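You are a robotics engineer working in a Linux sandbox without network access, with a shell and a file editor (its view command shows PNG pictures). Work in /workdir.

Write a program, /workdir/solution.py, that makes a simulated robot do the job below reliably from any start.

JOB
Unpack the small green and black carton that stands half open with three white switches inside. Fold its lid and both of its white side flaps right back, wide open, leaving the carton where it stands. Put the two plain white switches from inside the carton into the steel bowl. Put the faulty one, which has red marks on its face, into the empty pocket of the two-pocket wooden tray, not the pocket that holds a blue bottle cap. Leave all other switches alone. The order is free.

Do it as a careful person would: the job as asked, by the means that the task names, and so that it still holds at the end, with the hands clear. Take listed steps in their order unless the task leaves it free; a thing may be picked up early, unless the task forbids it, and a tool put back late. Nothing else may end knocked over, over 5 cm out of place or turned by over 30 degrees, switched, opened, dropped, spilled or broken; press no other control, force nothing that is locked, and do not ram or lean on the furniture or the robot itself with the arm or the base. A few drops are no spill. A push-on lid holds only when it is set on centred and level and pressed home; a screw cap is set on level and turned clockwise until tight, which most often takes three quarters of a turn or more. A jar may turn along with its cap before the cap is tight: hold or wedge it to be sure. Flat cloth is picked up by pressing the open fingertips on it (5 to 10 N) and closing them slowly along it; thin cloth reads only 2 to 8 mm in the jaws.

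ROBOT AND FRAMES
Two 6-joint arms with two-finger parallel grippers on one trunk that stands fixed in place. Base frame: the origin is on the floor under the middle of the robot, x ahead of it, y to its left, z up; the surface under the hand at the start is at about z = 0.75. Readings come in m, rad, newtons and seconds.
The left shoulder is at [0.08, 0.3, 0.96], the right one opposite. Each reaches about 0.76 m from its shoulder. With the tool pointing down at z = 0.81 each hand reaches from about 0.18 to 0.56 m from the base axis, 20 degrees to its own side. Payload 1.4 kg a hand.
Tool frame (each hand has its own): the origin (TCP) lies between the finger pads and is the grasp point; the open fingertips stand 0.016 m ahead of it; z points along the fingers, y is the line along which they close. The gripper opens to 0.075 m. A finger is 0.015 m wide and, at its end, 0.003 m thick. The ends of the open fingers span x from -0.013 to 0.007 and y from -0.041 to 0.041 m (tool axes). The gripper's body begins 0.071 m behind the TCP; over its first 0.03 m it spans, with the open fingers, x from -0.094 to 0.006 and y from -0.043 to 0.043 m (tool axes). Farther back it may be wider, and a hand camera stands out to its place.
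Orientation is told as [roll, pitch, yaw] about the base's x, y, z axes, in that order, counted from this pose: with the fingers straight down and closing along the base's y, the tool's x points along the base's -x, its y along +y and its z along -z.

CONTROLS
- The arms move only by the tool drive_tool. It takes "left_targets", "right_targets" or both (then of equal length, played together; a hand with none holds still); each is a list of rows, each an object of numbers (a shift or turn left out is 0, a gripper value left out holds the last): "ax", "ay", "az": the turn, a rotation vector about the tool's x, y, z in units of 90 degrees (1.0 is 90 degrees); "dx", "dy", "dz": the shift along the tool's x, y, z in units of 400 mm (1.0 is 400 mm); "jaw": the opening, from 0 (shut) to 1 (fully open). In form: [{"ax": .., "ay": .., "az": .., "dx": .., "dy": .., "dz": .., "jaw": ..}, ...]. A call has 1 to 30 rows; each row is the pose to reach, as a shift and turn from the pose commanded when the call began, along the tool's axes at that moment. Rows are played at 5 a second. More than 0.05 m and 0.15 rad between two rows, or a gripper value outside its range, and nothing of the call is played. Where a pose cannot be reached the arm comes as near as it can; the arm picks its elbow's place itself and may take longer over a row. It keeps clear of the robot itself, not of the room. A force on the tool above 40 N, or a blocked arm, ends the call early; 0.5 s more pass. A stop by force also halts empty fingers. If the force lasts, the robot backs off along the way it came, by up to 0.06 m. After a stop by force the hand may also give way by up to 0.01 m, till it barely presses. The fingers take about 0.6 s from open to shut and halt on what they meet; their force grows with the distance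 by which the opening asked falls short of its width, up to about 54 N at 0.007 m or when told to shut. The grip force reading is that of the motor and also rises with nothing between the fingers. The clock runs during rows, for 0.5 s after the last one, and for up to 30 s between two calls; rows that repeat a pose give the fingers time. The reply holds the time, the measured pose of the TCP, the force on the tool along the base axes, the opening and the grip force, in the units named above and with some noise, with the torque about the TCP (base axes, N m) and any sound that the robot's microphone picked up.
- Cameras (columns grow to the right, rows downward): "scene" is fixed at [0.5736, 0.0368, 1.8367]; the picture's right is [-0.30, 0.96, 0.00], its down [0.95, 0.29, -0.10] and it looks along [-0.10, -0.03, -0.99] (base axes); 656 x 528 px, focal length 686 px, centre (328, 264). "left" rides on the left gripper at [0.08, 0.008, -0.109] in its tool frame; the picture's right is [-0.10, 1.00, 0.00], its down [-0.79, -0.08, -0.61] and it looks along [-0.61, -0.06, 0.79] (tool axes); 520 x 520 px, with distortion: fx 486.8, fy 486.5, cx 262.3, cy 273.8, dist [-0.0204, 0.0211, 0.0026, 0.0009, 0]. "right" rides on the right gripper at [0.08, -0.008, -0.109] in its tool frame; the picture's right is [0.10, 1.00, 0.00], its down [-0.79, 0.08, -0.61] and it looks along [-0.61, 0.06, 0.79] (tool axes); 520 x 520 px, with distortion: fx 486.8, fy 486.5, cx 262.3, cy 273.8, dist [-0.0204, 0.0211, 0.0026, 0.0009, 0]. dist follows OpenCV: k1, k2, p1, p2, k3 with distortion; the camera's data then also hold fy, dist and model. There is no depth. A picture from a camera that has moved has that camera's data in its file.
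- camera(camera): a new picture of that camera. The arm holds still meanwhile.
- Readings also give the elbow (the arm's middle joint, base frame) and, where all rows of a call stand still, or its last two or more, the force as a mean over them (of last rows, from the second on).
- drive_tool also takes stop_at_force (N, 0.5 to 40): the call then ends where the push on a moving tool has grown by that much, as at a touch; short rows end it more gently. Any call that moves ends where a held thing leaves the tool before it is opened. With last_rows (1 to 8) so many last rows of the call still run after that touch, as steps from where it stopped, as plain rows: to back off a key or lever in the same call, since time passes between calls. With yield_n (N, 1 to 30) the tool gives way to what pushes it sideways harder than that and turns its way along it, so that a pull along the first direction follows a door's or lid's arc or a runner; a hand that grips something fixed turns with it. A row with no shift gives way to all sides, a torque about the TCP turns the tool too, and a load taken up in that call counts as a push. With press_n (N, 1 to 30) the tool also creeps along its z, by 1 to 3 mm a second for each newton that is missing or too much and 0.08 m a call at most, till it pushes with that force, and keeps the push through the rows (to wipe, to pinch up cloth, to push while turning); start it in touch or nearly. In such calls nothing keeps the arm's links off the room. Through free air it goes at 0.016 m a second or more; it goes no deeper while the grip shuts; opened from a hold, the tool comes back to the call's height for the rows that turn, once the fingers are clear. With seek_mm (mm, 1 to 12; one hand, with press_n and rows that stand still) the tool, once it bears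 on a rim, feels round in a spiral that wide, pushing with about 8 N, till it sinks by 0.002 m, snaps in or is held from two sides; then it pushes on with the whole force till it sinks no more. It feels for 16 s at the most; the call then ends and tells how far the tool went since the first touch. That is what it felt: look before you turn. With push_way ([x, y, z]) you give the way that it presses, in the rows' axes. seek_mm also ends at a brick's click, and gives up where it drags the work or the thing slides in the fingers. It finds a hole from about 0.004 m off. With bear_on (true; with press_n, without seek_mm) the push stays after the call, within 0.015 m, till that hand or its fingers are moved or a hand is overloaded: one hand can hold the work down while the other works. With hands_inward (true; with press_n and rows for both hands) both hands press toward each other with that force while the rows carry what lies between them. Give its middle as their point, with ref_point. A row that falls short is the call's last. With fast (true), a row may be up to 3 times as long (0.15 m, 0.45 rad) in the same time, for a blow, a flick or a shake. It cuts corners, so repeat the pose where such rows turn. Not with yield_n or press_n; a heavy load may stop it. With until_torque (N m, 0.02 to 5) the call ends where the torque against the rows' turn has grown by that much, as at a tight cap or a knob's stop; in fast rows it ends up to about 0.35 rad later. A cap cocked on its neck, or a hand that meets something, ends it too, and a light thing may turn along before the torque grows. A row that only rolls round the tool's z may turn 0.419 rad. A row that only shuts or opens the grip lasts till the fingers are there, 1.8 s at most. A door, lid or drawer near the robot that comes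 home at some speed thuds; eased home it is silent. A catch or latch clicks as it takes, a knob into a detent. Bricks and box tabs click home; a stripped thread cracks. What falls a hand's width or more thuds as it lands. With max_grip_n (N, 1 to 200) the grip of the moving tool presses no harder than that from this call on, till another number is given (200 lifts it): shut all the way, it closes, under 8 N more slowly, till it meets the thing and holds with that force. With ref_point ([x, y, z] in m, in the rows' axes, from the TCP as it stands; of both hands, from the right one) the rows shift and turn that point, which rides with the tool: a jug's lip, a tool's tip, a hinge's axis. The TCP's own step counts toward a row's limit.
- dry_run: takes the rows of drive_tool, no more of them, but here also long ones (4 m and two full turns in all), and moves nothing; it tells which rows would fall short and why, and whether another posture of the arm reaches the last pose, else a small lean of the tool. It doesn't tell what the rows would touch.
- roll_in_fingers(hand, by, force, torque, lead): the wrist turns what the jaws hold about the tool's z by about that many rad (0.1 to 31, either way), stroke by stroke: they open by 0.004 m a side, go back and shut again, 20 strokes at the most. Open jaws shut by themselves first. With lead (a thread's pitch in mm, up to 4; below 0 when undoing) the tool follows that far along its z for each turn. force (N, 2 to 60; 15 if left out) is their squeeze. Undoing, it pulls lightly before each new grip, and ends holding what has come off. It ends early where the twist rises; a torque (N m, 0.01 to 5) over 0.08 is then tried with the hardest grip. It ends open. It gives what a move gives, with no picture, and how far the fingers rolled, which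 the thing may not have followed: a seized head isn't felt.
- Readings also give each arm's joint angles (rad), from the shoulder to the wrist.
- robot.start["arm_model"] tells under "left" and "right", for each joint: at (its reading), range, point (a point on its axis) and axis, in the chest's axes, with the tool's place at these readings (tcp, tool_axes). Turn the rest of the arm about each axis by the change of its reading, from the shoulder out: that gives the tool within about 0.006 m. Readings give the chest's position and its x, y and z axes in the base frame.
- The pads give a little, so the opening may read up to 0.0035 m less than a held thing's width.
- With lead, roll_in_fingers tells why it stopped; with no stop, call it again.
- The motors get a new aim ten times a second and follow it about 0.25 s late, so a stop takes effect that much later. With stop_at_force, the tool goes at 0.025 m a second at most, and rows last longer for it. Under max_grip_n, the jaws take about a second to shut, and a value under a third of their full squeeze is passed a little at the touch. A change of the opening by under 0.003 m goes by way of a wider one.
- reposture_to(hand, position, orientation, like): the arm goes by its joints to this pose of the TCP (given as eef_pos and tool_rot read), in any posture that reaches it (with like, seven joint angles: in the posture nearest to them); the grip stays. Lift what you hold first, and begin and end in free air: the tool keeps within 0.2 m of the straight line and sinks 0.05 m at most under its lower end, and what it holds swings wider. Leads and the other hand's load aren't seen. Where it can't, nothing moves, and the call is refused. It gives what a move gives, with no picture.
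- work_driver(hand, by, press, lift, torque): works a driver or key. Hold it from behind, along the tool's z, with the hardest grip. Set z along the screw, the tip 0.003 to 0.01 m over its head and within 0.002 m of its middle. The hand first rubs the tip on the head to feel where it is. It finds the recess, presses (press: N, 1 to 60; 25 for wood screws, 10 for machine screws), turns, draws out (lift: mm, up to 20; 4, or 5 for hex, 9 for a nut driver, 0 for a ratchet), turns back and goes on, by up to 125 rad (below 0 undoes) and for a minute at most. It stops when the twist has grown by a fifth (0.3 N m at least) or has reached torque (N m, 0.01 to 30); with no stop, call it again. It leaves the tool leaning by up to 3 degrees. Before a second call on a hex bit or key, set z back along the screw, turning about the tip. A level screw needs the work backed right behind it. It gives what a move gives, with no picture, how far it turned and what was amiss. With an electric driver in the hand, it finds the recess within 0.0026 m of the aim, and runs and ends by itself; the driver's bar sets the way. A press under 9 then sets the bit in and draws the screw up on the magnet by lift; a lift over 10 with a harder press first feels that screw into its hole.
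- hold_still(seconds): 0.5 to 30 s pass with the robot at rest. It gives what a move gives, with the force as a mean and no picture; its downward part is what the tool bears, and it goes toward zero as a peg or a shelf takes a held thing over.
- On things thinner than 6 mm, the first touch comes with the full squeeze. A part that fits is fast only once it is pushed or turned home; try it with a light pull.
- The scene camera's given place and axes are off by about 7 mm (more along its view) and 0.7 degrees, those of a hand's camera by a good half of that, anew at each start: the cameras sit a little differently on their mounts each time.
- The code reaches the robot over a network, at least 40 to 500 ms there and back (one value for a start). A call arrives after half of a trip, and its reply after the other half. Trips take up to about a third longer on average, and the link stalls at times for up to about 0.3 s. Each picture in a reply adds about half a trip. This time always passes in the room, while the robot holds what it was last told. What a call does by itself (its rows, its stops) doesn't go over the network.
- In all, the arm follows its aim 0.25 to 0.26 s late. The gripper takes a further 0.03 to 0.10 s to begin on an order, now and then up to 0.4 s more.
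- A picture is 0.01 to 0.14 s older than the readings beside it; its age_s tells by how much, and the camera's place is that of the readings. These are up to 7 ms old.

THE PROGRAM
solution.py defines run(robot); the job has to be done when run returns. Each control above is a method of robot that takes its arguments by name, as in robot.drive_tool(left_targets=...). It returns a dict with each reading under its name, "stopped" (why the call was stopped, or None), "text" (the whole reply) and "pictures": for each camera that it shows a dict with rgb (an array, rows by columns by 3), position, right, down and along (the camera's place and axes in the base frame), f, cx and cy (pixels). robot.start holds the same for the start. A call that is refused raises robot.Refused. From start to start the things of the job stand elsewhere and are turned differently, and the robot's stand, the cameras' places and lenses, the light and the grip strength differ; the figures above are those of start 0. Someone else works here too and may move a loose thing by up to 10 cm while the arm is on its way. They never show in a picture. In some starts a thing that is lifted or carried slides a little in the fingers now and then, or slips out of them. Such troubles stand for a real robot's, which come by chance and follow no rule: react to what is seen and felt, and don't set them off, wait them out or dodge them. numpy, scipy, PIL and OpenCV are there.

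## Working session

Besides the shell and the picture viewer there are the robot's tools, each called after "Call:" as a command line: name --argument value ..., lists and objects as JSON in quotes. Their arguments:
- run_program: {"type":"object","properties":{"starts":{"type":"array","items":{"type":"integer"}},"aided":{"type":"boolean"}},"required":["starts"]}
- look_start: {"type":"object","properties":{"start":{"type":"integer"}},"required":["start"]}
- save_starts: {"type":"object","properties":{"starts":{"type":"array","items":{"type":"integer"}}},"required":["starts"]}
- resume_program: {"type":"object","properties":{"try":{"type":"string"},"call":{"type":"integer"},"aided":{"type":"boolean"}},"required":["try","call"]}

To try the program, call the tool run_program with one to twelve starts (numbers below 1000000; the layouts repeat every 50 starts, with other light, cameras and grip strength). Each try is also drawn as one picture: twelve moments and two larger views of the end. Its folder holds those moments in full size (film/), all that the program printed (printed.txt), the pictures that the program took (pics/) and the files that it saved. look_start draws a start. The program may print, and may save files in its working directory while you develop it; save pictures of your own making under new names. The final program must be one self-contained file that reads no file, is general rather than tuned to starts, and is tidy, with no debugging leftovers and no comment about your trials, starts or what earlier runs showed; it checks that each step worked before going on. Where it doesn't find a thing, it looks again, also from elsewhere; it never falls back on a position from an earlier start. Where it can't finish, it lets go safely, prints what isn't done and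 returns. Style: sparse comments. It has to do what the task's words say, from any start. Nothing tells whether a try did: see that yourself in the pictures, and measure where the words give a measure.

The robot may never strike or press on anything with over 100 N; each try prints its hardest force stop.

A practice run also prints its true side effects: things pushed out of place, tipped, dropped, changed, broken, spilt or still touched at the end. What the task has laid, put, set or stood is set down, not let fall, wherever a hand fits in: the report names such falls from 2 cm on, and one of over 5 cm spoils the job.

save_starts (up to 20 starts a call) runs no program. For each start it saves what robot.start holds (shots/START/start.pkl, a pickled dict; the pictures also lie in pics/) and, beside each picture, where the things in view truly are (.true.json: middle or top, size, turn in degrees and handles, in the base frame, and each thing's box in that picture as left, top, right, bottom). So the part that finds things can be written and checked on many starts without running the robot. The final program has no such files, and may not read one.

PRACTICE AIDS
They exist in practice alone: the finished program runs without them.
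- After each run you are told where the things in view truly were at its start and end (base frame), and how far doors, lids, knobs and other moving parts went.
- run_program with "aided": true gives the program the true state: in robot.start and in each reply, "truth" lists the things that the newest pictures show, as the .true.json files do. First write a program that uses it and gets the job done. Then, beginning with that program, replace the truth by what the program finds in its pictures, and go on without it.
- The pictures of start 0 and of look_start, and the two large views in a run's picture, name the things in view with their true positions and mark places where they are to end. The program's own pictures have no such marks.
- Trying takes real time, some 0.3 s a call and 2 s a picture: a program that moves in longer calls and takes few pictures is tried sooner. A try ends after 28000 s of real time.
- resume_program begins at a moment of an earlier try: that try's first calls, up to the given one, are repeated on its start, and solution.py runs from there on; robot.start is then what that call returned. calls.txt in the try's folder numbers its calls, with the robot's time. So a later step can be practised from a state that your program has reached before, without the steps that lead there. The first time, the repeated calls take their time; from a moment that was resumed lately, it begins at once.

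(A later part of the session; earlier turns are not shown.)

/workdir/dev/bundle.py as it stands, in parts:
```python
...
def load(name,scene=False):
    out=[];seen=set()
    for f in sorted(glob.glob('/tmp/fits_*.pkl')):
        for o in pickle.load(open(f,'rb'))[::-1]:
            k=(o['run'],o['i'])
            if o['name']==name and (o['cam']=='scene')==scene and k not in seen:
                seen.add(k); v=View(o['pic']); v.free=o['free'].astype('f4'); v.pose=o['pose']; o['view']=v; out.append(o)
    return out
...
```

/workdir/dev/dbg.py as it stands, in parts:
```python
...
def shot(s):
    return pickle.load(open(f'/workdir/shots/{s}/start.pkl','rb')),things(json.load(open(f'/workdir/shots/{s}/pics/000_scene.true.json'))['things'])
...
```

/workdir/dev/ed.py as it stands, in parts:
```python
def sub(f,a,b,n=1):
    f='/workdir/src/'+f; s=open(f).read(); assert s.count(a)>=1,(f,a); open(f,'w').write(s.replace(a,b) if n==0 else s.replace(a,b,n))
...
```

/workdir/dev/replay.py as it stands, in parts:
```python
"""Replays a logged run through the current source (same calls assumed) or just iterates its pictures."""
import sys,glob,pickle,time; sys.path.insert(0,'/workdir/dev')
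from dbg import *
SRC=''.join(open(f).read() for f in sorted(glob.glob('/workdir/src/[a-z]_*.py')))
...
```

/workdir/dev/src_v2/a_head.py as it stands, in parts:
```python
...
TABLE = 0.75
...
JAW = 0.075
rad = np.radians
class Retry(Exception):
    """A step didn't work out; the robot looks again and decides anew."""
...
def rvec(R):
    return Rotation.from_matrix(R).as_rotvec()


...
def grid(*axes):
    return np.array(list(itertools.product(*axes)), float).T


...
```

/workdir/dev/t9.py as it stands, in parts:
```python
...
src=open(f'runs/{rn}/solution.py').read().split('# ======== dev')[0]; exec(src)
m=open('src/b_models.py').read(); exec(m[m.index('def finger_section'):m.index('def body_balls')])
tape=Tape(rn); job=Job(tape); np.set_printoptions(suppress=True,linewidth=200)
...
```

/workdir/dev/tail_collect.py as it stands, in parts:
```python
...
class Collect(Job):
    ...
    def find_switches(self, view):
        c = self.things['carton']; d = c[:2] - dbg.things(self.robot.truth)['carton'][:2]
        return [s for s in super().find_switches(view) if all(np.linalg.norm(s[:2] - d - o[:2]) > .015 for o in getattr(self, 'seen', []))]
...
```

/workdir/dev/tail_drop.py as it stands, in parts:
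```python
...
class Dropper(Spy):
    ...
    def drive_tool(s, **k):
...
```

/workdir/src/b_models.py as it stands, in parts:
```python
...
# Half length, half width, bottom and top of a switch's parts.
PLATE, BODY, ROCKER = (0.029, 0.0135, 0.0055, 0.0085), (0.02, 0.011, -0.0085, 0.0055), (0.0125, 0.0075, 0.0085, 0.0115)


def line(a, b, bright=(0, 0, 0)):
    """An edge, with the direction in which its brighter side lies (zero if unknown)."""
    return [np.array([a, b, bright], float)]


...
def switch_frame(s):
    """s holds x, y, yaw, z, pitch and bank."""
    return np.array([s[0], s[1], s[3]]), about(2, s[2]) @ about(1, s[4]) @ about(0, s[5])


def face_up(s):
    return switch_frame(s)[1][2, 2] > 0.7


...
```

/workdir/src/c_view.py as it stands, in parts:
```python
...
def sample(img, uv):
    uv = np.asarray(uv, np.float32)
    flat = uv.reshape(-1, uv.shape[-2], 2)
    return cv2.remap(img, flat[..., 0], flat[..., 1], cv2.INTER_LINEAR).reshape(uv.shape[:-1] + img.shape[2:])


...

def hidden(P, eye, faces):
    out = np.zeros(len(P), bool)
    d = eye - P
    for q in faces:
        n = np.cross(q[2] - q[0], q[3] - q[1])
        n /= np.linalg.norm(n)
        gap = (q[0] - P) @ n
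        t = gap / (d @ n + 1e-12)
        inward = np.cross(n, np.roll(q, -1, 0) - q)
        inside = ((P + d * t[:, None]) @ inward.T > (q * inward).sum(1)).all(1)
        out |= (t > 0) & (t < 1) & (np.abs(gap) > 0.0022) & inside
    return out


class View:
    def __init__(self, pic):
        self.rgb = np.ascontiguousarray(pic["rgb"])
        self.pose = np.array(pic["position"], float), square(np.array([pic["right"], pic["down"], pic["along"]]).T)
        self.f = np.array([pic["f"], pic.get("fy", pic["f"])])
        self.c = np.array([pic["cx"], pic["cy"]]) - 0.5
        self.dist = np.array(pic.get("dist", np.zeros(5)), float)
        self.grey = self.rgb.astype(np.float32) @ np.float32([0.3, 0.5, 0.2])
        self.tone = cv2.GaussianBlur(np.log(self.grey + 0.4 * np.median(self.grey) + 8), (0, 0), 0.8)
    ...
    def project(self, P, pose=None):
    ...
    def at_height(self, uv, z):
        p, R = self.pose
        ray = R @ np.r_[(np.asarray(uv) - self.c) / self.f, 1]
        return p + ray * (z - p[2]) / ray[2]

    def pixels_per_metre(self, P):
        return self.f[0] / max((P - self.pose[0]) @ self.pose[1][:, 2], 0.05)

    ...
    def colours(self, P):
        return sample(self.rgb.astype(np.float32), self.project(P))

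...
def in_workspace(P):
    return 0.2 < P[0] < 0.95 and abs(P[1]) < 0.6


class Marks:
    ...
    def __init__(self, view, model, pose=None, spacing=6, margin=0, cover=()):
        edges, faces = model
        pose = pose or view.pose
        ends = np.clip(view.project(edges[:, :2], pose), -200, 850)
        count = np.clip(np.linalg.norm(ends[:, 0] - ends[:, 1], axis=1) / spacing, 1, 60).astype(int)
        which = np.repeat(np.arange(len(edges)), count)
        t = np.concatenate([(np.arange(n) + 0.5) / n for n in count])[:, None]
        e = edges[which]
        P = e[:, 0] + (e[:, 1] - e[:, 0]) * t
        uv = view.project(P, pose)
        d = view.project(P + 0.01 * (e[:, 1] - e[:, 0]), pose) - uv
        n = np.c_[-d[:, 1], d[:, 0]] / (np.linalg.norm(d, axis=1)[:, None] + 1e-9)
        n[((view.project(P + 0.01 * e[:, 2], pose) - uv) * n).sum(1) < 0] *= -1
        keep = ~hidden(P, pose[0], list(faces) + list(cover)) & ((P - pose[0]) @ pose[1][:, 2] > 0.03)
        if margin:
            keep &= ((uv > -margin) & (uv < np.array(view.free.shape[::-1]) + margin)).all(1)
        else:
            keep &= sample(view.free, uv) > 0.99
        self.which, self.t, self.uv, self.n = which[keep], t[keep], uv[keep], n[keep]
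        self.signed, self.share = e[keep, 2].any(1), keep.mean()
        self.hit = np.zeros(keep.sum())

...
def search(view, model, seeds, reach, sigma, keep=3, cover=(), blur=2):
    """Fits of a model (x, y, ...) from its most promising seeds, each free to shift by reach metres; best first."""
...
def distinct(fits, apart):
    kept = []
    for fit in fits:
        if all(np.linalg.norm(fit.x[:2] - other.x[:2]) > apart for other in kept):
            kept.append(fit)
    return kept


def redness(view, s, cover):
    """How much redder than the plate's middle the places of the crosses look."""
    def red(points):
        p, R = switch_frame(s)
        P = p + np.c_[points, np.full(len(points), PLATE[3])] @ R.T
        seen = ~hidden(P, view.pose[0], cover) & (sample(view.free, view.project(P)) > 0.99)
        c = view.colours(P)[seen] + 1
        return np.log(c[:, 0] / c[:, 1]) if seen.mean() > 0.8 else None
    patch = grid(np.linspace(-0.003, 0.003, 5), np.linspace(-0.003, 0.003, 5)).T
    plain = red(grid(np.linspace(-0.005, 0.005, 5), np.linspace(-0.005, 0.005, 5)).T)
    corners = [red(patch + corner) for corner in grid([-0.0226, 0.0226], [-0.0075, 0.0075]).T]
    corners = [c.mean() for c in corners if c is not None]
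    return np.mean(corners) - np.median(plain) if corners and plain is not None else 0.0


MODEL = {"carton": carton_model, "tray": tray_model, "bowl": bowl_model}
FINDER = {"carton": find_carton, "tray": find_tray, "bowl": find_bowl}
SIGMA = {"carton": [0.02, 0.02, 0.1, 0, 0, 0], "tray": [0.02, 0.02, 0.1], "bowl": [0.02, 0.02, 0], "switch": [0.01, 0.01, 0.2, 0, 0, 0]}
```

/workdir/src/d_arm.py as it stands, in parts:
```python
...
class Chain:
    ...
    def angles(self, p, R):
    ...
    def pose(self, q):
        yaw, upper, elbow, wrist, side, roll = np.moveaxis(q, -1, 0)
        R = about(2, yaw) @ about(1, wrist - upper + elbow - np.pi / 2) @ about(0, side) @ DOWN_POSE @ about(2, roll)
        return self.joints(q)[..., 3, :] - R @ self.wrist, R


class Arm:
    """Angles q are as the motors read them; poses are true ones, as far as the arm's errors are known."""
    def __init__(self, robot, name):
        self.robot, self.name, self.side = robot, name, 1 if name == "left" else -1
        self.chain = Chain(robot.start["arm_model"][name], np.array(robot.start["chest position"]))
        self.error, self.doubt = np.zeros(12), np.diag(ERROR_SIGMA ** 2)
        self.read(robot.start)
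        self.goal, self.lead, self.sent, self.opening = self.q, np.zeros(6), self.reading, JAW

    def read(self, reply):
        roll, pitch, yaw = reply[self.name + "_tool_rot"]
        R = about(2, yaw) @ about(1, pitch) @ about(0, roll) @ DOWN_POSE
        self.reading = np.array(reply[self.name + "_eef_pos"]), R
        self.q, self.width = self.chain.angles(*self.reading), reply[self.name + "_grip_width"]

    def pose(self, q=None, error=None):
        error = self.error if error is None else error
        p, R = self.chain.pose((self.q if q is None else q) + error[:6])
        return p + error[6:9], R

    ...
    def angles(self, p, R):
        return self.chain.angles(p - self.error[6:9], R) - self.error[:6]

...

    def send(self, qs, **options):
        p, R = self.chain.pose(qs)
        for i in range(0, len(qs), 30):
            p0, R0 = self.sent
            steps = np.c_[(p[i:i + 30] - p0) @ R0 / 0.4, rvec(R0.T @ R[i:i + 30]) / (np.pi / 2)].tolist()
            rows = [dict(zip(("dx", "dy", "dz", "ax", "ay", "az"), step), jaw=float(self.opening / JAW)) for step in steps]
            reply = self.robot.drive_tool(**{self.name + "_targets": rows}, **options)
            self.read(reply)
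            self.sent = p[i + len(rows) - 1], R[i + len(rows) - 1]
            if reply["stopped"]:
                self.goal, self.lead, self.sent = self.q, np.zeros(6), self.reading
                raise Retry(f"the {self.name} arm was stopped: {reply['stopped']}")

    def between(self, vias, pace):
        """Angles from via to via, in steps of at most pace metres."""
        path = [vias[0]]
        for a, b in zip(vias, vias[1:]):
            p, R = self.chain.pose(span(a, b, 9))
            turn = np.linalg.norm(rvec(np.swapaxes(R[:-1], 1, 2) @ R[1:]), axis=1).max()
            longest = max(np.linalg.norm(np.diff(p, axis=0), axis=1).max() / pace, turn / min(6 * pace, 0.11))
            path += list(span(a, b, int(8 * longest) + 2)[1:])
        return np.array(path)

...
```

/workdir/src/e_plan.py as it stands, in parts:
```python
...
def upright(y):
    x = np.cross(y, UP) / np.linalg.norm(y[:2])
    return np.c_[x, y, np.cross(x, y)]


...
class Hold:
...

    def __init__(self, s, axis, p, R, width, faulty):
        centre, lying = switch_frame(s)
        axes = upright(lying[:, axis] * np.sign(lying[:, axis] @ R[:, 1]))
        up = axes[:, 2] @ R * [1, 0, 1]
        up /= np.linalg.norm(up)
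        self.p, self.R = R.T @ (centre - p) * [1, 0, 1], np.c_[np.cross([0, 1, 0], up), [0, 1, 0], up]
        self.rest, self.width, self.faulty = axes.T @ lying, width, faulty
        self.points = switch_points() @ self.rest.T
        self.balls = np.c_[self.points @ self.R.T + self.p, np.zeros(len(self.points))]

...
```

```bash
cd /workdir && cat dev/dbg.py; cat runs/017_start215/printed.txt; cat runs/016_start205/notes.txt | cut -c1-220; ls runs/016_start205 runs/016_start205/dbg | head -60
```

```text
import numpy as np, cv2, pickle, json
def draw(view, marks, scale=1, box=None):
    im = cv2.resize((view.rgb * (0.6 + 0.4 * view.free[..., None])).astype('u1'), None, fx=scale, fy=scale, interpolation=cv2.INTER_CUBIC)
    for m in marks:
        for uv, h in zip(m.uv, m.hit):
            cv2.circle(im, tuple(np.round(((uv + .5) * scale - .5) * 8).astype(int)), 9, (0, 120, 255) if h > 0.5 else (255, 0, 0), -1, cv2.LINE_AA, 3)
    return im
def sheet(ims, cols, name):
    h = max(i.shape[0] for i in ims); w = max(i.shape[1] for i in ims)
    W = np.zeros((h * ((len(ims) + cols - 1) // cols), w * cols, 3), 'u1')
    for k, i in enumerate(ims): W[k // cols * h:k // cols * h + i.shape[0], k % cols * w:k % cols * w + i.shape[1]] = i
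    cv2.imwrite(name, W[:, :, ::-1])
def things(T):
    g=lambda n:[t for t in T if t['name']==n]; o={}
    try:
        lid=g('small pale green carton lid')[0]; fl=g('small pale green carton left flap')[0]; fr=g('small pale green carton right flap')[0]
        a,b=np.array(fl['pivot']),np.array(fr['pivot']); yaw=np.arctan2(-(a-b)[0],(a-b)[1]); c=(a+b)/2
        o['carton']=np.array([c[0],c[1],yaw,*np.radians([lid['now'],fl['now'],fr['now']])])
    except IndexError: pass
    for k,n in (('bowl','steel bowl'),('cup','plastic cup')):
        if g(n): o[k]=np.array([*g(n)[0]['centre'][:2],0])
    if g('divided wooden tray'): t=g('divided wooden tray')[0]; o['tray']=np.array([*t['centre'][:2],np.radians((t['yaw']+360)%360-180)])
    o['sw']=[t for t in T if t['name'] in('piano switch','red-crossed returned switch')]
    return o
def shot(s):
    return pickle.load(open(f'/workdir/shots/{s}/start.pkl','rb')),things(json.load(open(f'/workdir/shots/{s}/pics/000_scene.true.json'))['things'])
def install(G, spy, out, images='dbg'):
    import os; os.makedirs(images, exist_ok=True)
    def P(*a): print(f"[{len(spy.log)-1} t{spy.last['t']:.0f}]", *a, file=out, flush=True)
    def mm(x): return (np.array(x) * 1e3).round(1).tolist()
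    def dg(x): return np.degrees(x).round(1).tolist()
    def T(): return things(spy.truth or [])
    def sws(): return [(t['name'][:3], t['centre'], t.get('yaw'), t.get('tilt')) for t in T()['sw']]
    def save(view, marks, tag): cv2.imwrite(f'{images}/{len(spy.log)-1:03}_{tag}.jpg', draw(view, marks)[:, :, ::-1], [1, 92])
    def note(job, kind, *a):
        if kind == 'align':
            arm, view, name, fit, s = a; t = T().get(name)
            P('align', arm.name, name, f'sc {fit.score:.2f} n {len(fit.marks.uv)} |z| {np.linalg.norm(fit.x):.1f} moved', mm((s - job.things[name])[:2]), 'ang', dg(s[2:]), 'true', dg(t[2:]) if t is not None else '')
            save(view, [fit.marks], name)
        elif kind == 'track':
            view, name, fits = a; t = T().get(name)
            P('track', name, [(round(float(f.score), 2), round(float(f.marks.share), 2), mm(f.x[:2] - t[:2]) if t is not None else mm(f.x[:2]), dg(f.x[2])) for f in fits])
        elif kind == 'switches':
            view, fits = a
            P('switches', [(round(float(f.score), 2), round(float(f.marks.share), 2), mm(f.x[:2]), dg(f.x[2])) for f in fits[:6]], sws()); save(view, [f.marks for f in fits[:5]], 'sw')
        elif kind == 'close':
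            view, fit, s, red = a
            P('close', round(fit.score, 2), round(fit.marks.share, 2), 'moved', mm((fit.x - s)[:2]), dg((fit.x - s)[2]), 'red', round(red, 3)); save(view, [fit.marks], 'close')
        elif kind in ('at switch', 'at place'):
            arm, plan = a; R = arm.pose()[1]
            P(kind, arm.name, f'cost {plan.cost:.1f} gap {plan.gap*1e3:.1f} tilt {np.degrees(np.arccos(-R[2,2])):.0f} elbow {np.degrees(arm.q[2]):.0f} miss', mm(arm.miss()), 'F', spy.last[arm.name + '_contact_force'], 'w', arm.width, (dg(plan.x[[0, 3, 4]]), mm(plan.x[1:3]), 'fall', mm(plan.fall)) if hasattr(plan, 'lie') else '')
        elif kind == 'pushed':
            arm, leaf = a; R = arm.pose()[1]
            P('pushed', arm.name, leaf, f'tilt {np.degrees(np.arccos(-R[2,2])):.0f} elbow {np.degrees(arm.q[2]):.0f} miss', mm(arm.miss()), 'err', dg(arm.error[:6]), mm(arm.error[6:]))
        else: P(kind, *[np.round(x, 3) if isinstance(x, (list, np.ndarray, float)) else x for x in a])
    G['Job'].note = note
    def pr(*a, **k):
        if out is not __import__('sys').stdout: print(*a, **k)
        P('>>>', *a)
    G['print'] = pr
drop hook
Looking again: the switch has left the fingers
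lies [([0.508, 0.008, 0.76], 180.0, 0)] [0.51 0.01]
Looking again: the fingers missed the switch
drop hook
Looking again: the switch has left the fingers
lies [([0.549, 0.142, 0.758], 73.0, 0)] [0.51 0.01]
drop hook
Looking again: the switch has left the fingers
lies [([0.513, 0.057, 0.76], -168.0, 0)] [0.51 0.01]
Done.
cpu 40
[5 t10] track carton [(0.63, 0.77, [-22.9, 3.9], 0.3)]
[5 t10] track tray [(0.84, 0.86, [-25.3, 2.7], 0.3)]
[5 t10] track bowl [(0.65, 1.0, [-26.7, 5.9], 0.0)]
[5 t10] track cup [(0.55, 1.0, [-28.0, 6.1], 0.0)]
[7 t19] align left carton sc 0.91 n 475 |z| 2.8 moved [0.3, -0.0] ang [0.1, 85.6, 63.9, 65.1] true [-0.0, 86.1, 64.9, 64.9]
[7 t19] align left carton sc 0.91 n 475 |z| 0.3 moved [0.1, 0.0] ang [0.1, 85.6, 63.9, 65.1] true [-0.0, 86.1, 64.9, 64.9]
[9 t25] align left carton sc 0.79 n 324 |z| 1.6 moved [-0.9, -0.7] ang [0.4, 87.5, 65.4, 65.3] true [-0.0, 86.1, 64.9, 64.9]
[10 t31] pushed left 4 tilt 47 elbow 94 miss [0.7, 0.5, -1.1] err [-0.2, -0.3, -0.4, -1.3, 2.0, -1.3] [-29.7, 1.2, -0.9, -0.2, -1.5, -1.5]
[13 t36] align left carton sc 0.92 n 469 |z| 1.1 moved [0.6, -0.0] ang [0.1, 85.8, 173.9, 64.9] true [-0.0, 86.1, 173.4, 64.9]
[13 t36] align left carton sc 0.92 n 469 |z| 0.4 moved [-0.0, 0.0] ang [0.1, 85.8, 173.8, 64.9] true [-0.0, 86.1, 173.4, 64.9]
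[15 t42] track carton [(0.61, 0.79, [-22.7, 3.8], 0.8)]
[15 t42] track tray [(0.84, 0.86, [-25.3, 2.7], 0.3)]
[15 t42] track bowl [(0.71, 0.88, [-26.0, 6.3], 0.0)]
[15 t42] track cup [(0.6, 1.0, [-27.9, 6.3], 0.0)]
[17 t48] align right carton sc 0.97 n 444 |z| 2.2 moved [0.3, 0.0] ang [0.9, 85.9, 173.2, 64.1] true [-0.0, 86.1, 173.4, 64.9]
[17 t48] align right carton sc 0.97 n 444 |z| 0.3 moved [0.1, 0.0] ang [0.9, 85.8, 173.1, 64.0] true [-0.0, 86.1, 173.4, 64.9]
[19 t54] align right carton sc 0.81 n 295 |z| 2.6 moved [-1.6, 0.3] ang [0.8, 90.2, 173.0, 65.5] true [-0.0, 86.1, 173.4, 64.9]
[20 t61] pushed right 5 tilt 51 elbow 104 miss [0.6, -0.8, -1.4] err [0.6, -0.5, -0.7, -0.8, -1.0, 1.4] [-22.5, -1.3, -2.0, 0.7, -2.9, 5.8]
[23 t66] align right carton sc 0.86 n 446 |z| 2.5 moved [1.1, 0.1] ang [1.0, 97.8, 173.2, 173.4] true [-0.0, 86.1, 173.4, 173.0]
[23 t66] align right carton sc 0.99 n 442 |z| 0.5 moved [-0.1, -0.2] ang [1.0, 86.1, 173.3, 173.2] true [-0.0, 86.1, 173.4, 173.0]
[25 t72] track carton [(0.6, 0.81, [-23.5, 3.7], 0.3)]
[25 t72] track tray [(0.83, 0.86, [-25.3, 2.7], 0.3)]
[25 t72] track bowl [(0.71, 0.88, [-25.8, 6.8], 0.0)]
[25 t72] track cup [(0.55, 1.0, [-27.8, 6.3], 0.0)]
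[27 t78] align right carton sc 1.00 n 449 |z| 1.0 moved [0.6, -0.3] ang [0.7, 86.1, 173.5, 173.3] true [-0.0, 86.1, 173.4, 173.0]
[27 t78] align right carton sc 1.00 n 449 |z| 0.2 moved [0.0, -0.0] ang [0.7, 86.1, 173.5, 173.3] true [-0.0, 86.1, 173.4, 173.0]
[29 t82] align right carton sc 0.97 n 183 |z| 0.9 moved [0.5, -0.3] ang [0.5, 85.7, 173.5, 173.3] true [-0.0, 86.1, 173.4, 173.0]
[31 t90] pushed right 3 tilt 55 elbow 35 miss [-0.6, -1.0, -1.1] err [0.6, -0.3, -0.7, -0.3, -1.0, 1.3] [-23.7, 0.4, -1.9, 0.9, -2.8, 5.9]
[34 t97] align right carton sc 1.00 n 392 |z| 1.4 moved [-0.8, 0.7] ang [0.9, 169.2, 173.8, 173.1] true [-0.0, 170.0, 173.5, 173.1]
[34 t97] align right carton sc 1.00 n 393 |z| 0.4 moved [-0.1, 0.1] ang [0.9, 169.3, 173.7, 173.2] true [-0.0, 170.0, 173.5, 173.1]
[36 t103] track carton [(0.62, 0.78, [-26.5, 3.5], 0.4)]
[36 t103] track tray [(0.84, 0.86, [-25.3, 2.8], 0.3)]
[36 t103] track bowl [(0.85, 0.88, [-25.6, 6.1], 0.0)]
[36 t103] track cup [(0.55, 1.0, [-27.9, 6.3], 0.0)]
[36 t103] switches [(1.0, 1.0, [530.3, -15.9], 0.1), (1.0, 1.0, [530.7, -66.1], 2.4), (0.96, 1.0, [529.8, 34.6], 0.3)] [('red', [0.556, -0.02, 0.76], -180.0, 0), ('pia', [0.556, 0.03, 0.76], -180.0, 0), ('pia', [0.556, -
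[36 t103] red [ 0.08  -0.005 -0.008]
[38 t110] align right carton sc 0.95 n 349 |z| 1.8 moved [1.9, 0.1] ang [0.6, 169.4, 173.9, 173.4] true [-0.0, 170.0, 173.5, 173.1]
[38 t110] close 0.72 1.0 moved [-0.9, -0.9] 0.2 red 0.313
[40 t113] align right carton sc 0.86 n 147 |z| 0.9 moved [-0.0, 0.8] ang [0.7, 170.0, 173.3, 173.2] true [-0.0, 170.0, 173.5, 173.1]
[42 t118] at switch right cost 0.0 gap 8.5 tilt 27 elbow 36 miss [-0.2, -0.4, 0.2] F [-6.2, -4.0, 0.8] w 0.0439 
[46 t127] align right tray sc 0.79 n 261 |z| 1.9 moved [1.4, -1.2] ang [0.6] true [0.0]
[48 t130] align right tray sc 0.81 n 300 |z| 1.4 moved [1.3, -0.2] ang [0.5] true [0.0]
[50 t133] align right tray sc 0.70 n 289 |z| 0.8 moved [-0.2, 0.3] ang [0.4] true [0.0]
[52 t136] align right tray sc 0.64 n 207 |z| 1.6 moved [0.7, 0.3] ang [0.3] true [0.0]
[52 t136] at place right cost 0.0 gap 9.5 tilt 27 elbow 73 miss [0.8, 0.1, -1.1] F [-4.6, 0.3, 2.2] w 0.0259 ([-0.1, 0.2, 0.1], [-0.1, 0.1], 'fall', 0.2)
[56 t146] track carton [(0.66, 0.78, [-26.6, 3.6], 0.4)]
[56 t146] track tray [(0.84, 0.86, [-25.2, 2.7], 0.3)]
[56 t146] track bowl [(0.82, 0.88, [-25.5, 6.0], 0.0)]
[56 t146] track cup [(0.55, 1.0, [-27.6, 6.3], 0.0)]
[56 t146] switches [(1.0, 1.0, [530.9, -66.1], 0.3), (1.0, 1.0, [529.7, 34.6], 0.5)] [('red', [0.56, -0.28, 0.763], -177.0, 0), ('pia', [0.556, 0.03, 0.76], -180.0, 0), ('pia', [0.556, -0.07, 0.76], -180.0, 0)]
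[58 t153] align left carton sc 0.93 n 274 |z| 1.5 moved [1.3, 0.0] ang [0.2, 170.1, 173.9, 173.2] true [-0.0, 170.0, 173.5, 173.1]
[58 t153] close 0.77 1.0 moved [-0.9, -0.7] -0.3 red -0.002
[60 t156] align left carton sc 0.91 n 171 |z| 1.2 moved [-0.3, -1.0] ang [0.2, 170.0, 172.9, 173.2] true [-0.0, 170.0, 173.5, 173.1]
[62 t161] at switch left cost 0.5 gap 7.5 tilt 27 elbow 33 miss [-0.9, -0.2, 0.8] F [-1.7, 2.2, 1.2] w 0.0442 
[63 t163] >>> Looking again: the fingers missed the switch
[67 t172] track carton [(0.65, 0.78, [-26.6, 3.4], 0.4)]
[67 t172] track tray [(0.84, 0.86, [-25.2, 2.7], 0.3)]
[67 t172] track bowl [(0.82, 0.88, [-25.6, 6.1], 0.0)]
[67 t172] track cup [(0.55, 1.0, [-27.8, 6.1], 0.0)]
[67 t172] switches [(1.0, 1.0, [530.9, -66.2], 0.7), (1.0, 1.0, [533.9, -12.3], 2.6)] [('red', [0.56, -0.28, 0.763], -177.0, 0), ('pia', [0.56, -0.016, 0.76], -180.0, 0), ('pia', [0.556, -0.07, 0.76], -180.0, 0)]
[69 t179] align left carton sc 0.94 n 363 |z| 1.1 moved [1.0, 0.2] ang [0.3, 169.2, 173.4, 172.6] true [-0.0, 170.0, 173.5, 173.1]
[69 t179] close 0.83 0.93 moved [-0.5, -0.1] -1.8 red -0.001
[71 t184] align left carton sc 0.97 n 156 |z| 0.8 moved [-0.4, -0.3] ang [0.3, 169.9, 173.4, 171.4] true [-0.0, 170.0, 173.5, 173.1]
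[73 t189] at switch left cost 0.5 gap 8.4 tilt 32 elbow 34 miss [0.2, -0.1, -1.0] F [-4.4, 3.9, 1.4] w 0.0435 
[77 t197] align left bowl sc 0.94 n 57 |z| 1.3 moved [-0.4, 0.3] ang [0.0] true [0.0]
[79 t202] align left bowl sc 0.84 n 70 |z| 1.7 moved [1.0, 0.6] ang [0.0] true [0.0]
[81 t205] align left bowl sc 0.87 n 106 |z| 1.2 moved [-0.5, -1.4] ang [0.0] true [0.0]
[83 t208] align left bowl sc 0.92 n 74 |z| 0.4 moved [-0.3, 0.1] ang [0.0] true [0.0]
[83 t208] at place left cost 1.8 gap 6.7 tilt 34 elbow 36 miss [1.0, -1.4, -1.4] F [-7.5, 0.7, 1.2] w 0.0255 ([-48.4, -2.3, 6.1], [-1.4, 18.1], 'fall', 2.7)
[87 t219] track carton [(0.62, 0.78, [-26.5, 3.5], 0.4)]
[87 t219] track tray [(0.84, 0.86, [-25.2, 2.7], 0.4)]
[87 t219] track bowl [(0.86, 0.88, [-25.9, 5.8], 0.0)]
[87 t219] track cup [(0.55, 1.0, [-27.8, 6.3], 0.0)]
[87 t219] switches [(1.0, 1.0, [530.7, -66.2], 2.3), (0.32, 1.0, [546.8, -81.6], 91.7), (0.31, 1.0, [546.9, -50.8], 89.0), (0.28, 1.0, [526.2, -100.9], 5.6)] [('red', [0.56, -0.28, 0.763], -177.0, 0), ('pia', [0.638, 0.1
[89 t226] align left carton sc 0.92 n 295 |z| 2.5 moved [0.6, 0.7] ang [0.2, 170.4, 173.4, 172.4] true [-0.0, 170.0, 173.5, 173.1]
[89 t226] close 0.81 0.8 moved [-1.2, 0.7] -1.4 red -0.016
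[91 t230] align left carton sc 0.92 n 182 |z| 1.0 moved [0.4, 0.5] ang [0.3, 170.0, 173.4, 172.8] true [-0.0, 170.0, 173.5, 173.1]
[93 t235] at switch left cost 3.0 gap 7.9 tilt 38 elbow 33 miss [0.2, -0.1, -0.6] F [-0.6, 0.7, 1.8] w 0.0439 
[97 t244] align left bowl sc 0.95 n 60 |z| 1.0 moved [-1.2, 0.0] ang [0.0] true [0.0]
[99 t249] align left bowl sc 0.96 n 67 |z| 1.4 moved [0.4, 0.2] ang [0.0] true [0.0]
[101 t252] align left bowl sc 0.91 n 100 |z| 2.0 moved [-0.3, -1.4] ang [0.0] true [0.0]
[104 t256] align left bowl sc 0.94 n 55 |z| 0.5 moved [-0.5, 0.5] ang [0.0] true [0.0]
[104 t256] at place left cost 4.4 gap 5.5 tilt 38 elbow 47 miss [-0.2, 0.1, 0.1] F [-13.0, 0.8, 1.2] w 0.0256 ([-37.8, -0.3, -8.0], [-7.3, -21.0], 'fall', 5.4)
[108 t267] track carton [(0.62, 0.78, [-26.5, 3.4], 0.4)]
[108 t267] track tray [(0.83, 0.86, [-25.2, 2.7], 0.4)]
[108 t267] track bowl [(0.75, 0.88, [-25.8, 5.6], 0.0)]
[108 t267] track cup [(0.6, 1.0, [-27.9, 6.2], 0.0)]
[108 t267] >>> Done.
[108 t267] >>> cpu 39
runs/016_start205:
calls.txt
dbg
film
film.png
log.pkl
notes.txt
pics
printed.txt
solution.py

runs/016_start205/dbg:
007_carton.jpg
009_carton.jpg
013_carton.jpg
017_carton.jpg
019_carton.jpg
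023_carton.jpg
027_carton.jpg
029_carton.jpg
034_carton.jpg
036_sw.jpg
038_carton.jpg
038_close.jpg
040_carton.jpg
046_tray.jpg
048_tray.jpg
050_tray.jpg
052_tray.jpg
056_sw.jpg
058_carton.jpg
058_close.jpg
060_carton.jpg
067_sw.jpg
069_carton.jpg
069_close.jpg
071_carton.jpg
077_bowl.jpg
079_bowl.jpg
081_bowl.jpg
083_bowl.jpg
087_sw.jpg
089_carton.jpg
089_close.jpg
091_carton.jpg
097_bowl.jpg
099_bowl.jpg
101_bowl.jpg
104_bowl.jpg
```

View /workdir/start0/pics/000_scene.png

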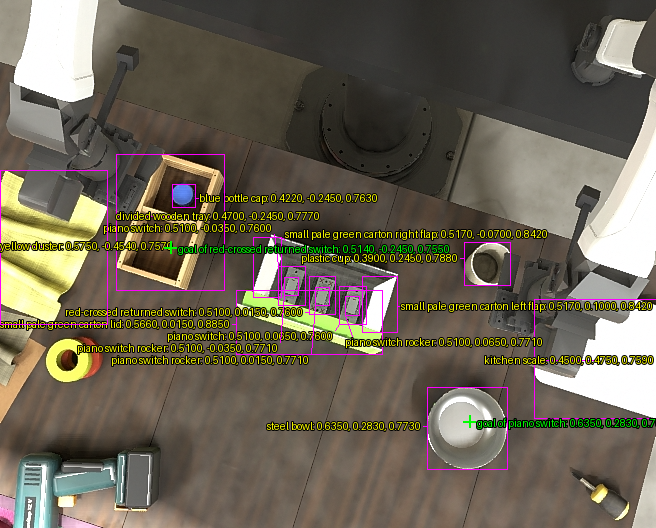

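```bash
cd /workdir && python3 - <<'E'
import pickle,glob,re,collections
seen=collections.Counter(); ex={}
for f in sorted(glob.glob('runs/*/log.pkl')):
    try: log=pickle.load(open(f,'rb'))
    except Exception as e: print(f,e); continue
    for e in log:
        r=next((x for x in e if isinstance(x,dict) and 'text' in x),None)
        if not r: continue
        for l in r['text'].split('\n'):
            k=re.sub(r'[-+]?\d+\.?\d*','#',l)[:160]
            seen[k]+=1; ex.setdefault(k,(f,l[:400],r.get('stopped')))
for k,n in seen.items():
    if n<400: print(n,ex[k])
E
grep -h " close " runs/01[5-7]*/notes.txt | awk '{print $4,$5,$7,$8,$9,$11}' | sort | awk '{printf "%s | ", $0} END {print ""}' | cut -c1-5000
```

```text
1 ('runs/005_start0/log.pkl', 'right hand out of reach, approached as far as the arm can: row 2 (row 2: joint 4 at its end (1 is at the shoulder); short by 0.011 m and 0.0 rad)', None)
3 ('runs/017_start214/log.pkl', 'heard: thud', None)
0.0 0.0 [-20.9, -10.0] 0.0 0 | 0.0 0.0 [-24.2, -10.0] 0.0 0 | 0.06 0.13 [-31.4, -8.1] -0.3 0 | 0.48 0.81 [8.2, 9.9] 2.1 0 | 0.49 0.76 [0.6, 0.1] -0.1 0 | 0.55 0.78 [0.2, -0.1] 0.3 0 | 0.55 0.78 [0.2, -0.1] 0.5 0 | 0.6 0.74 [0.3, -0.2] 0.2 0 | 0.6 0.78 [-0.0, -0.8] -0.0 0 | 0.67 0.73 [0.4, 0.1] 0.3 0 | 0.69 0.71 [1.6, 0.1] -0.1 0 | 0.69 0.73 [0.2, 0.0] 0.1 0 | 0.69 0.79 [0.0, 0.2] -0.2 0 | 0.7 0.55 [-1.1, -1.1] 0.0 0 | 0.72 1.0 [-0.9, -0.9] 0.2 0.313 | 0.73 0.58 [-2.3, 1.2] 1.8 0.0 | 0.73 0.76 [0.6, 0.2] 0.1 0 | 0.74 0.75 [-0.1, 0.2] -0.1 0 | 0.75 0.37 [-1.5, -0.2] -0.3 0 | 0.75 0.74 [-0.1, -0.4] 0.0 0 | 0.75 1.0 [-1.3, 0.1] 0.8 -0.003 | 0.76 0.81 [0.5, -0.2] -0.1 0 | 0.76 1.0 [-0.5, -0.3] -0.1 0.218 | 0.77 0.46 [-0.6, -0.2] 0.2 0 | 0.77 0.8 [-1.4, 1.6] 2.5 -0.026 | 0.77 0.8 [-2.0, 1.0] 0.7 -0.006 | 0.77 0.8 [-2.0, 1.3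] 0.8 -0.009 | 0.77 1.0 [-0.0, -0.2] -0.0 0 | 0.77 1.0 [-0.9, -0.7] -0.3 -0.002 | 0.77 1.0 [-3.0, -0.8] 0.5 0.014 | 0.78 0.59 [-2.1, 0.5] 0.7 0.0 | 0.78 0.77 [-2.2, 1.8] 0.7 -0.004 | 0.78 1.0 [-2.9, -0.4] 0.7 0.276 | 0.79 0.81 [-1.2, 1.1] 1.3 -0.004 | 0.79 1.0 [-1.1, -0.1] 0.9 0.323 | 0.8 0.8 [-0.8, 0.2] 0.5 -0.022 | 0.8 0.82 [-3.0, 1.2] 1.5 -0.003 | 0.8 1.0 [-1.5, 0.5] 0.1 0.002 | 0.81 0.76 [-1.5, -0.1] -0.1 0.228 | 0.81 0.79 [0.2, 0.2] -0.0 0 | 0.81 0.8 [-1.2, 0.7] -1.4 -0.016 | 0.82 0.72 [0.2, -0.2] -0.1 0 | 0.82 0.76 [0.1, -0.2] 0.0 0 | 0.82 0.86 [-1.3, 0.6] -0.6 0.001 | 0.82 0.9 [-0.7, 0.9] 0.7 0.01 | 0.83 0.73 [-1.6, 1.5] 1.0 -0.001 | 0.83 0.76 [-1.2, 0.5] 2.6 -0.0 | 0.83 0.8 [-1.4, -0.4] 0.2 0.29 | 0.83 0.93 [-0.5, -0.1] -1.8 -0.001 | 0.84 0.7 [0.2, 0.4] -0.2 -0.001 | 0.84 0.78 [0.2, -0.2] 0.1 0 | 0.84 1.0 [-1.9, 0.9] 0.1 -0.009 | 0.85 0.73 [-1.4, -0.1] -1.0 0.284 | 0.85 0.76 [-1.2, 0.1] -0.2 0.287 | 0.85 0.81 [-2.3, 1.3] 0.6 -0.011 | 0.85 0.86 [-0.8, 0.2] -0.3 0.294 | 0.86 0.76 [0.1, 1.7] -0.9 0.002 | 0.86 0.78 [-1.1, 0.3] 1.6 0.004 | 0.86 0.79 [-0.3, 0.2] -0.2 0.195 | 0.87 0.76 [-1.2, 1.3] 1.4 0.0 | 0.89 0.79 [0.2, -0.1] 0.1 0 | 0.89 1.0 [-0.4, 0.3] -0.3 -0.005 | 0.9 0.81 [-1.4, 0.4] -0.2 0.003 | 0.9 1.0 [-0.7, -0.3] 0.0 0.308 | 0.9 1.0 [-1.0, 1.3] 0.8 -0.006 | 0.9 1.0 [-1.1, -0.2] -0.6 -0.003 | 0.9 1.0 [-1.1, -0.2] 0.2 0.307 | 0.9 1.0 [-1.8, -0.1] 0.9 -0.001 | 0.9 1.0 [-2.5, -0.0] -0.2 0.296 | 0.9 1.0 [-2.5, -1.5] 0.1 0.212 | 0.91 0.76 [-1.3, 1.5] -0.4 -0.001 | 0.91 1.0 [-0.0, -0.2] -0.1 0.253 | 0.91 1.0 [-0.1, -0.3] -0.2 0.277 | 0.91 1.0 [-0.3, 0.2] -0.1 0.272 | 0.91 1.0 [-0.9, 0.1] 0.5 -0.002 | 0.91 1.0 [-0.9, 0.5] -0.3 -0.001 | 0.91 1.0 [-0.9, 0.7] 1.5 -0.003 | 0.91 1.0 [-1.0, -0.1] -2.0 0.242 | 0.91 1.0 [-1.3, -0.1] -1.3 0.287 | 0.91 1.0 [-2.9, -0.3] 0.2 -0.003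 | 0.91 1.0 [-2.9, -3.4] -0.7 -0.002 | 0.91 1.0 [-3.2, 0.1] -0.1 -0.002 | 0.92 1.0 [-0.3, 0.8] 1.9 -0.008 | 0.92 1.0 [-0.7, 0.4] 0.4 -0.003 | 0.92 1.0 [-1.0, 0.9] -0.9 0.001 | 0.92 1.0 [-1.1, 0.6] -0.5 -0.0 | 0.92 1.0 [-2.5, -0.1] -0.9 -0.005 | 0.92 1.0 [0.1, 0.9] -0.0 0.0 | 0.93 0.76 [-0.7, 0.2] 0.6 -0.001 | 0.93 0.84 [-1.4, -0.3] 0.1 0.003 | 0.93 1.0 [-0.9, -0.4] 0.5 0.279 | 0.95 1.0 [-2.7, -0.4] 0.3 0.0 | 
```

```bash
cd /workdir && cp -r src dev/src_v3 && cat > /tmp/edit1.py <<'E'
import sys; sys.path.insert(0,'/workdir/dev')
from ed import *
# ---- views
between('c_view.py','def hidden(P, eye, faces):','class View:','''def blocked(P, eye, faces):
    """The share of the way from each point to the eye at which the last face is passed; zero if the sight is free."""
    out = np.zeros(len(P))
    d = eye - P
    for q in faces:
        n = np.cross(q[2] - q[0], q[3] - q[1])
        n /= np.linalg.norm(n)
        gap = (q[0] - P) @ n
        t = gap / (d @ n + 1e-12)
        inward = np.cross(n, np.roll(q, -1, 0) - q)
        inside = ((P + d * t[:, None]) @ inward.T > (q * inward).sum(1)).all(1)
        out = np.maximum(out, t * ((t < 1) & (np.abs(gap) > 0.0022) & inside))
    return out


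''')
sub('c_view.py','keep = ~hidden(P, pose[0], list(faces) + list(cover)) &','keep = (blocked(P, pose[0], [*faces, *cover]) == 0) &')
between('c_view.py','def redness(view, s, cover):','MODEL = {','''def find_switches(view, places, reach, poses, cover):
    """Switches that lie within reach of the places, each a point of the ground, in one of the poses."""
    fine = view.pixels_per_metre(places[0]) < 1000
    fits = []
    for height, bank in poses:
        seeds = [(x, y, yaw, z + height, 0, bank) for x, y, z in places for yaw in rad(np.arange(0, 180, 15))]
        fits += search(view, switch_model, seeds, reach, SIGMA["switch"], keep=16, cover=cover, blur=1 if fine else 2)
    return distinct(sorted((fit for fit in fits if fit.score > 0.55 and fit.marks.share > 0.4), key=lambda fit: -fit.score), 0.022)


def changed_places(view, before):
    change = view.tone - before.tone
    change = cv2.GaussianBlur(np.abs(change - np.median(change)), (0, 0), 2) * view.free * before.free
    places = [view.at_height(uv, TABLE) for uv in 12 * np.argwhere(change[::12, ::12].T > 0.1)]
    return [P for P in places if in_workspace(P)]


def redness(view, s, cover):
    """How much redder than the plate's middle the places of the crosses look; None if they can't be seen."""
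    def red(points):
        p, R = switch_frame(s)
        P = p + np.c_[points, np.full(len(points), PLATE[3])] @ R.T
        seen = (blocked(P, view.pose[0], cover) == 0) & (sample(view.free, view.project(P)) > 0.99)
        c = view.colours(P)[seen] + 1
        return np.log(c[:, 0] / c[:, 1]) if seen.mean() > 0.8 else None
    patch = grid(np.linspace(-0.003, 0.003, 5), np.linspace(-0.003, 0.003, 5)).T
    plain = red(grid(np.linspace(-0.005, 0.005, 5), np.linspace(-0.005, 0.005, 5)).T)
    corners = [red(patch + corner) for corner in grid([-0.0226, 0.0226], [-0.0075, 0.0075]).T]
    corners = [c.mean() for c in corners if c is not None]
    return np.mean(corners) - np.median(plain) if face_up(s) and corners and plain is not None else None


''')
sub('b_models.py','''

def line(a, b''','''
# The height of a switch's middle and its bank when it lies face up, face down or on a side.
POSES = [(0.0085, 0.0), (0.0115, np.pi), (0.012, rad(80)), (0.012, rad(-80))]


def line(a, b''')
sub('b_models.py','0.0085, 0.0115)\n\n#','0.0085, 0.0115)\n#')
# ---- arm
between('d_arm.py','            reply = self.robot.drive_tool(','    def between(','''            try:
                reply = self.robot.drive_tool(**{self.name + "_targets": rows})
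            except self.robot.Refused as refusal:
                self.goal = self.chain.angles(*self.sent) - self.lead
                raise Retry(f"the {self.name} arm refused a move: {refusal}") from None
            self.read(reply)
            self.sent = p[i + len(rows) - 1], R[i + len(rows) - 1]
            if reply["stopped"] or "out of reach" in reply["text"]:
                self.lead = np.zeros(6)
                self.resume()
                self.in_step = False
                raise Retry(f"the {self.name} arm was stopped: {reply['stopped'] or 'out of reach'}")

    def resume(self):
        """Takes the readings for the command, which isn't known after a stop; this is exact only in free air."""
        self.goal, self.sent, self.in_step = self.q, self.chain.pose(self.q + self.lead), True

''')
sub('d_arm.py','def send(self, qs, **options):','def send(self, qs):')
sub('d_arm.py','''        self.goal, self.lead, self.sent, self.opening = self.q, np.zeros(6), self.reading, JAW
''','''        self.lead, self.opening = np.zeros(6), JAW
        self.resume()
''')
# ---- hold
sub('e_plan.py','''    def __init__(self, s, axis, p, R, width, faulty):
        centre, lying = switch_frame(s)
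        axes = upright(lying[:, axis] * np.sign(lying[:, axis] @ R[:, 1]))
''','''    def __init__(self, s, grasp, p, R, width, faulty):
        centre, lying = switch_frame(s)
        axes = upright(lying[:, grasp.axis] * np.sign(lying[:, grasp.axis] @ R[:, 1]))
''')
sub('e_plan.py','self.rest, self.width, self.faulty = axes.T @ lying, width, faulty','self.rest, self.grasp, self.width, self.faulty = axes.T @ lying, grasp, width, faulty')
E
python3 /tmp/edit1.py && grep -n "hidden" src/*.py dev/t6.py dev/t9.py; python3 - <<'E'
import sys; sys.path.insert(0,'/workdir/dev')
from replay import *
exec(SRC)
d,T=shot(0)
class Rb: pass
rb=Rb(); rb.start=d
for n in('left','right'):
    a=Arm(rb,n); print((a.sent[0]-a.reading[0])*1e3, np.degrees(rvec(a.sent[1].T@a.reading[1])))
E
```

```text
[5.55111512e-14 0.00000000e+00 0.00000000e+00] [1.81097689e-17 3.95083638e-15 9.94178601e-17]
[-5.55111512e-14  0.00000000e+00  1.11022302e-13] [ 2.48477232e-17 -7.97617696e-15 -1.04640838e-16]
```

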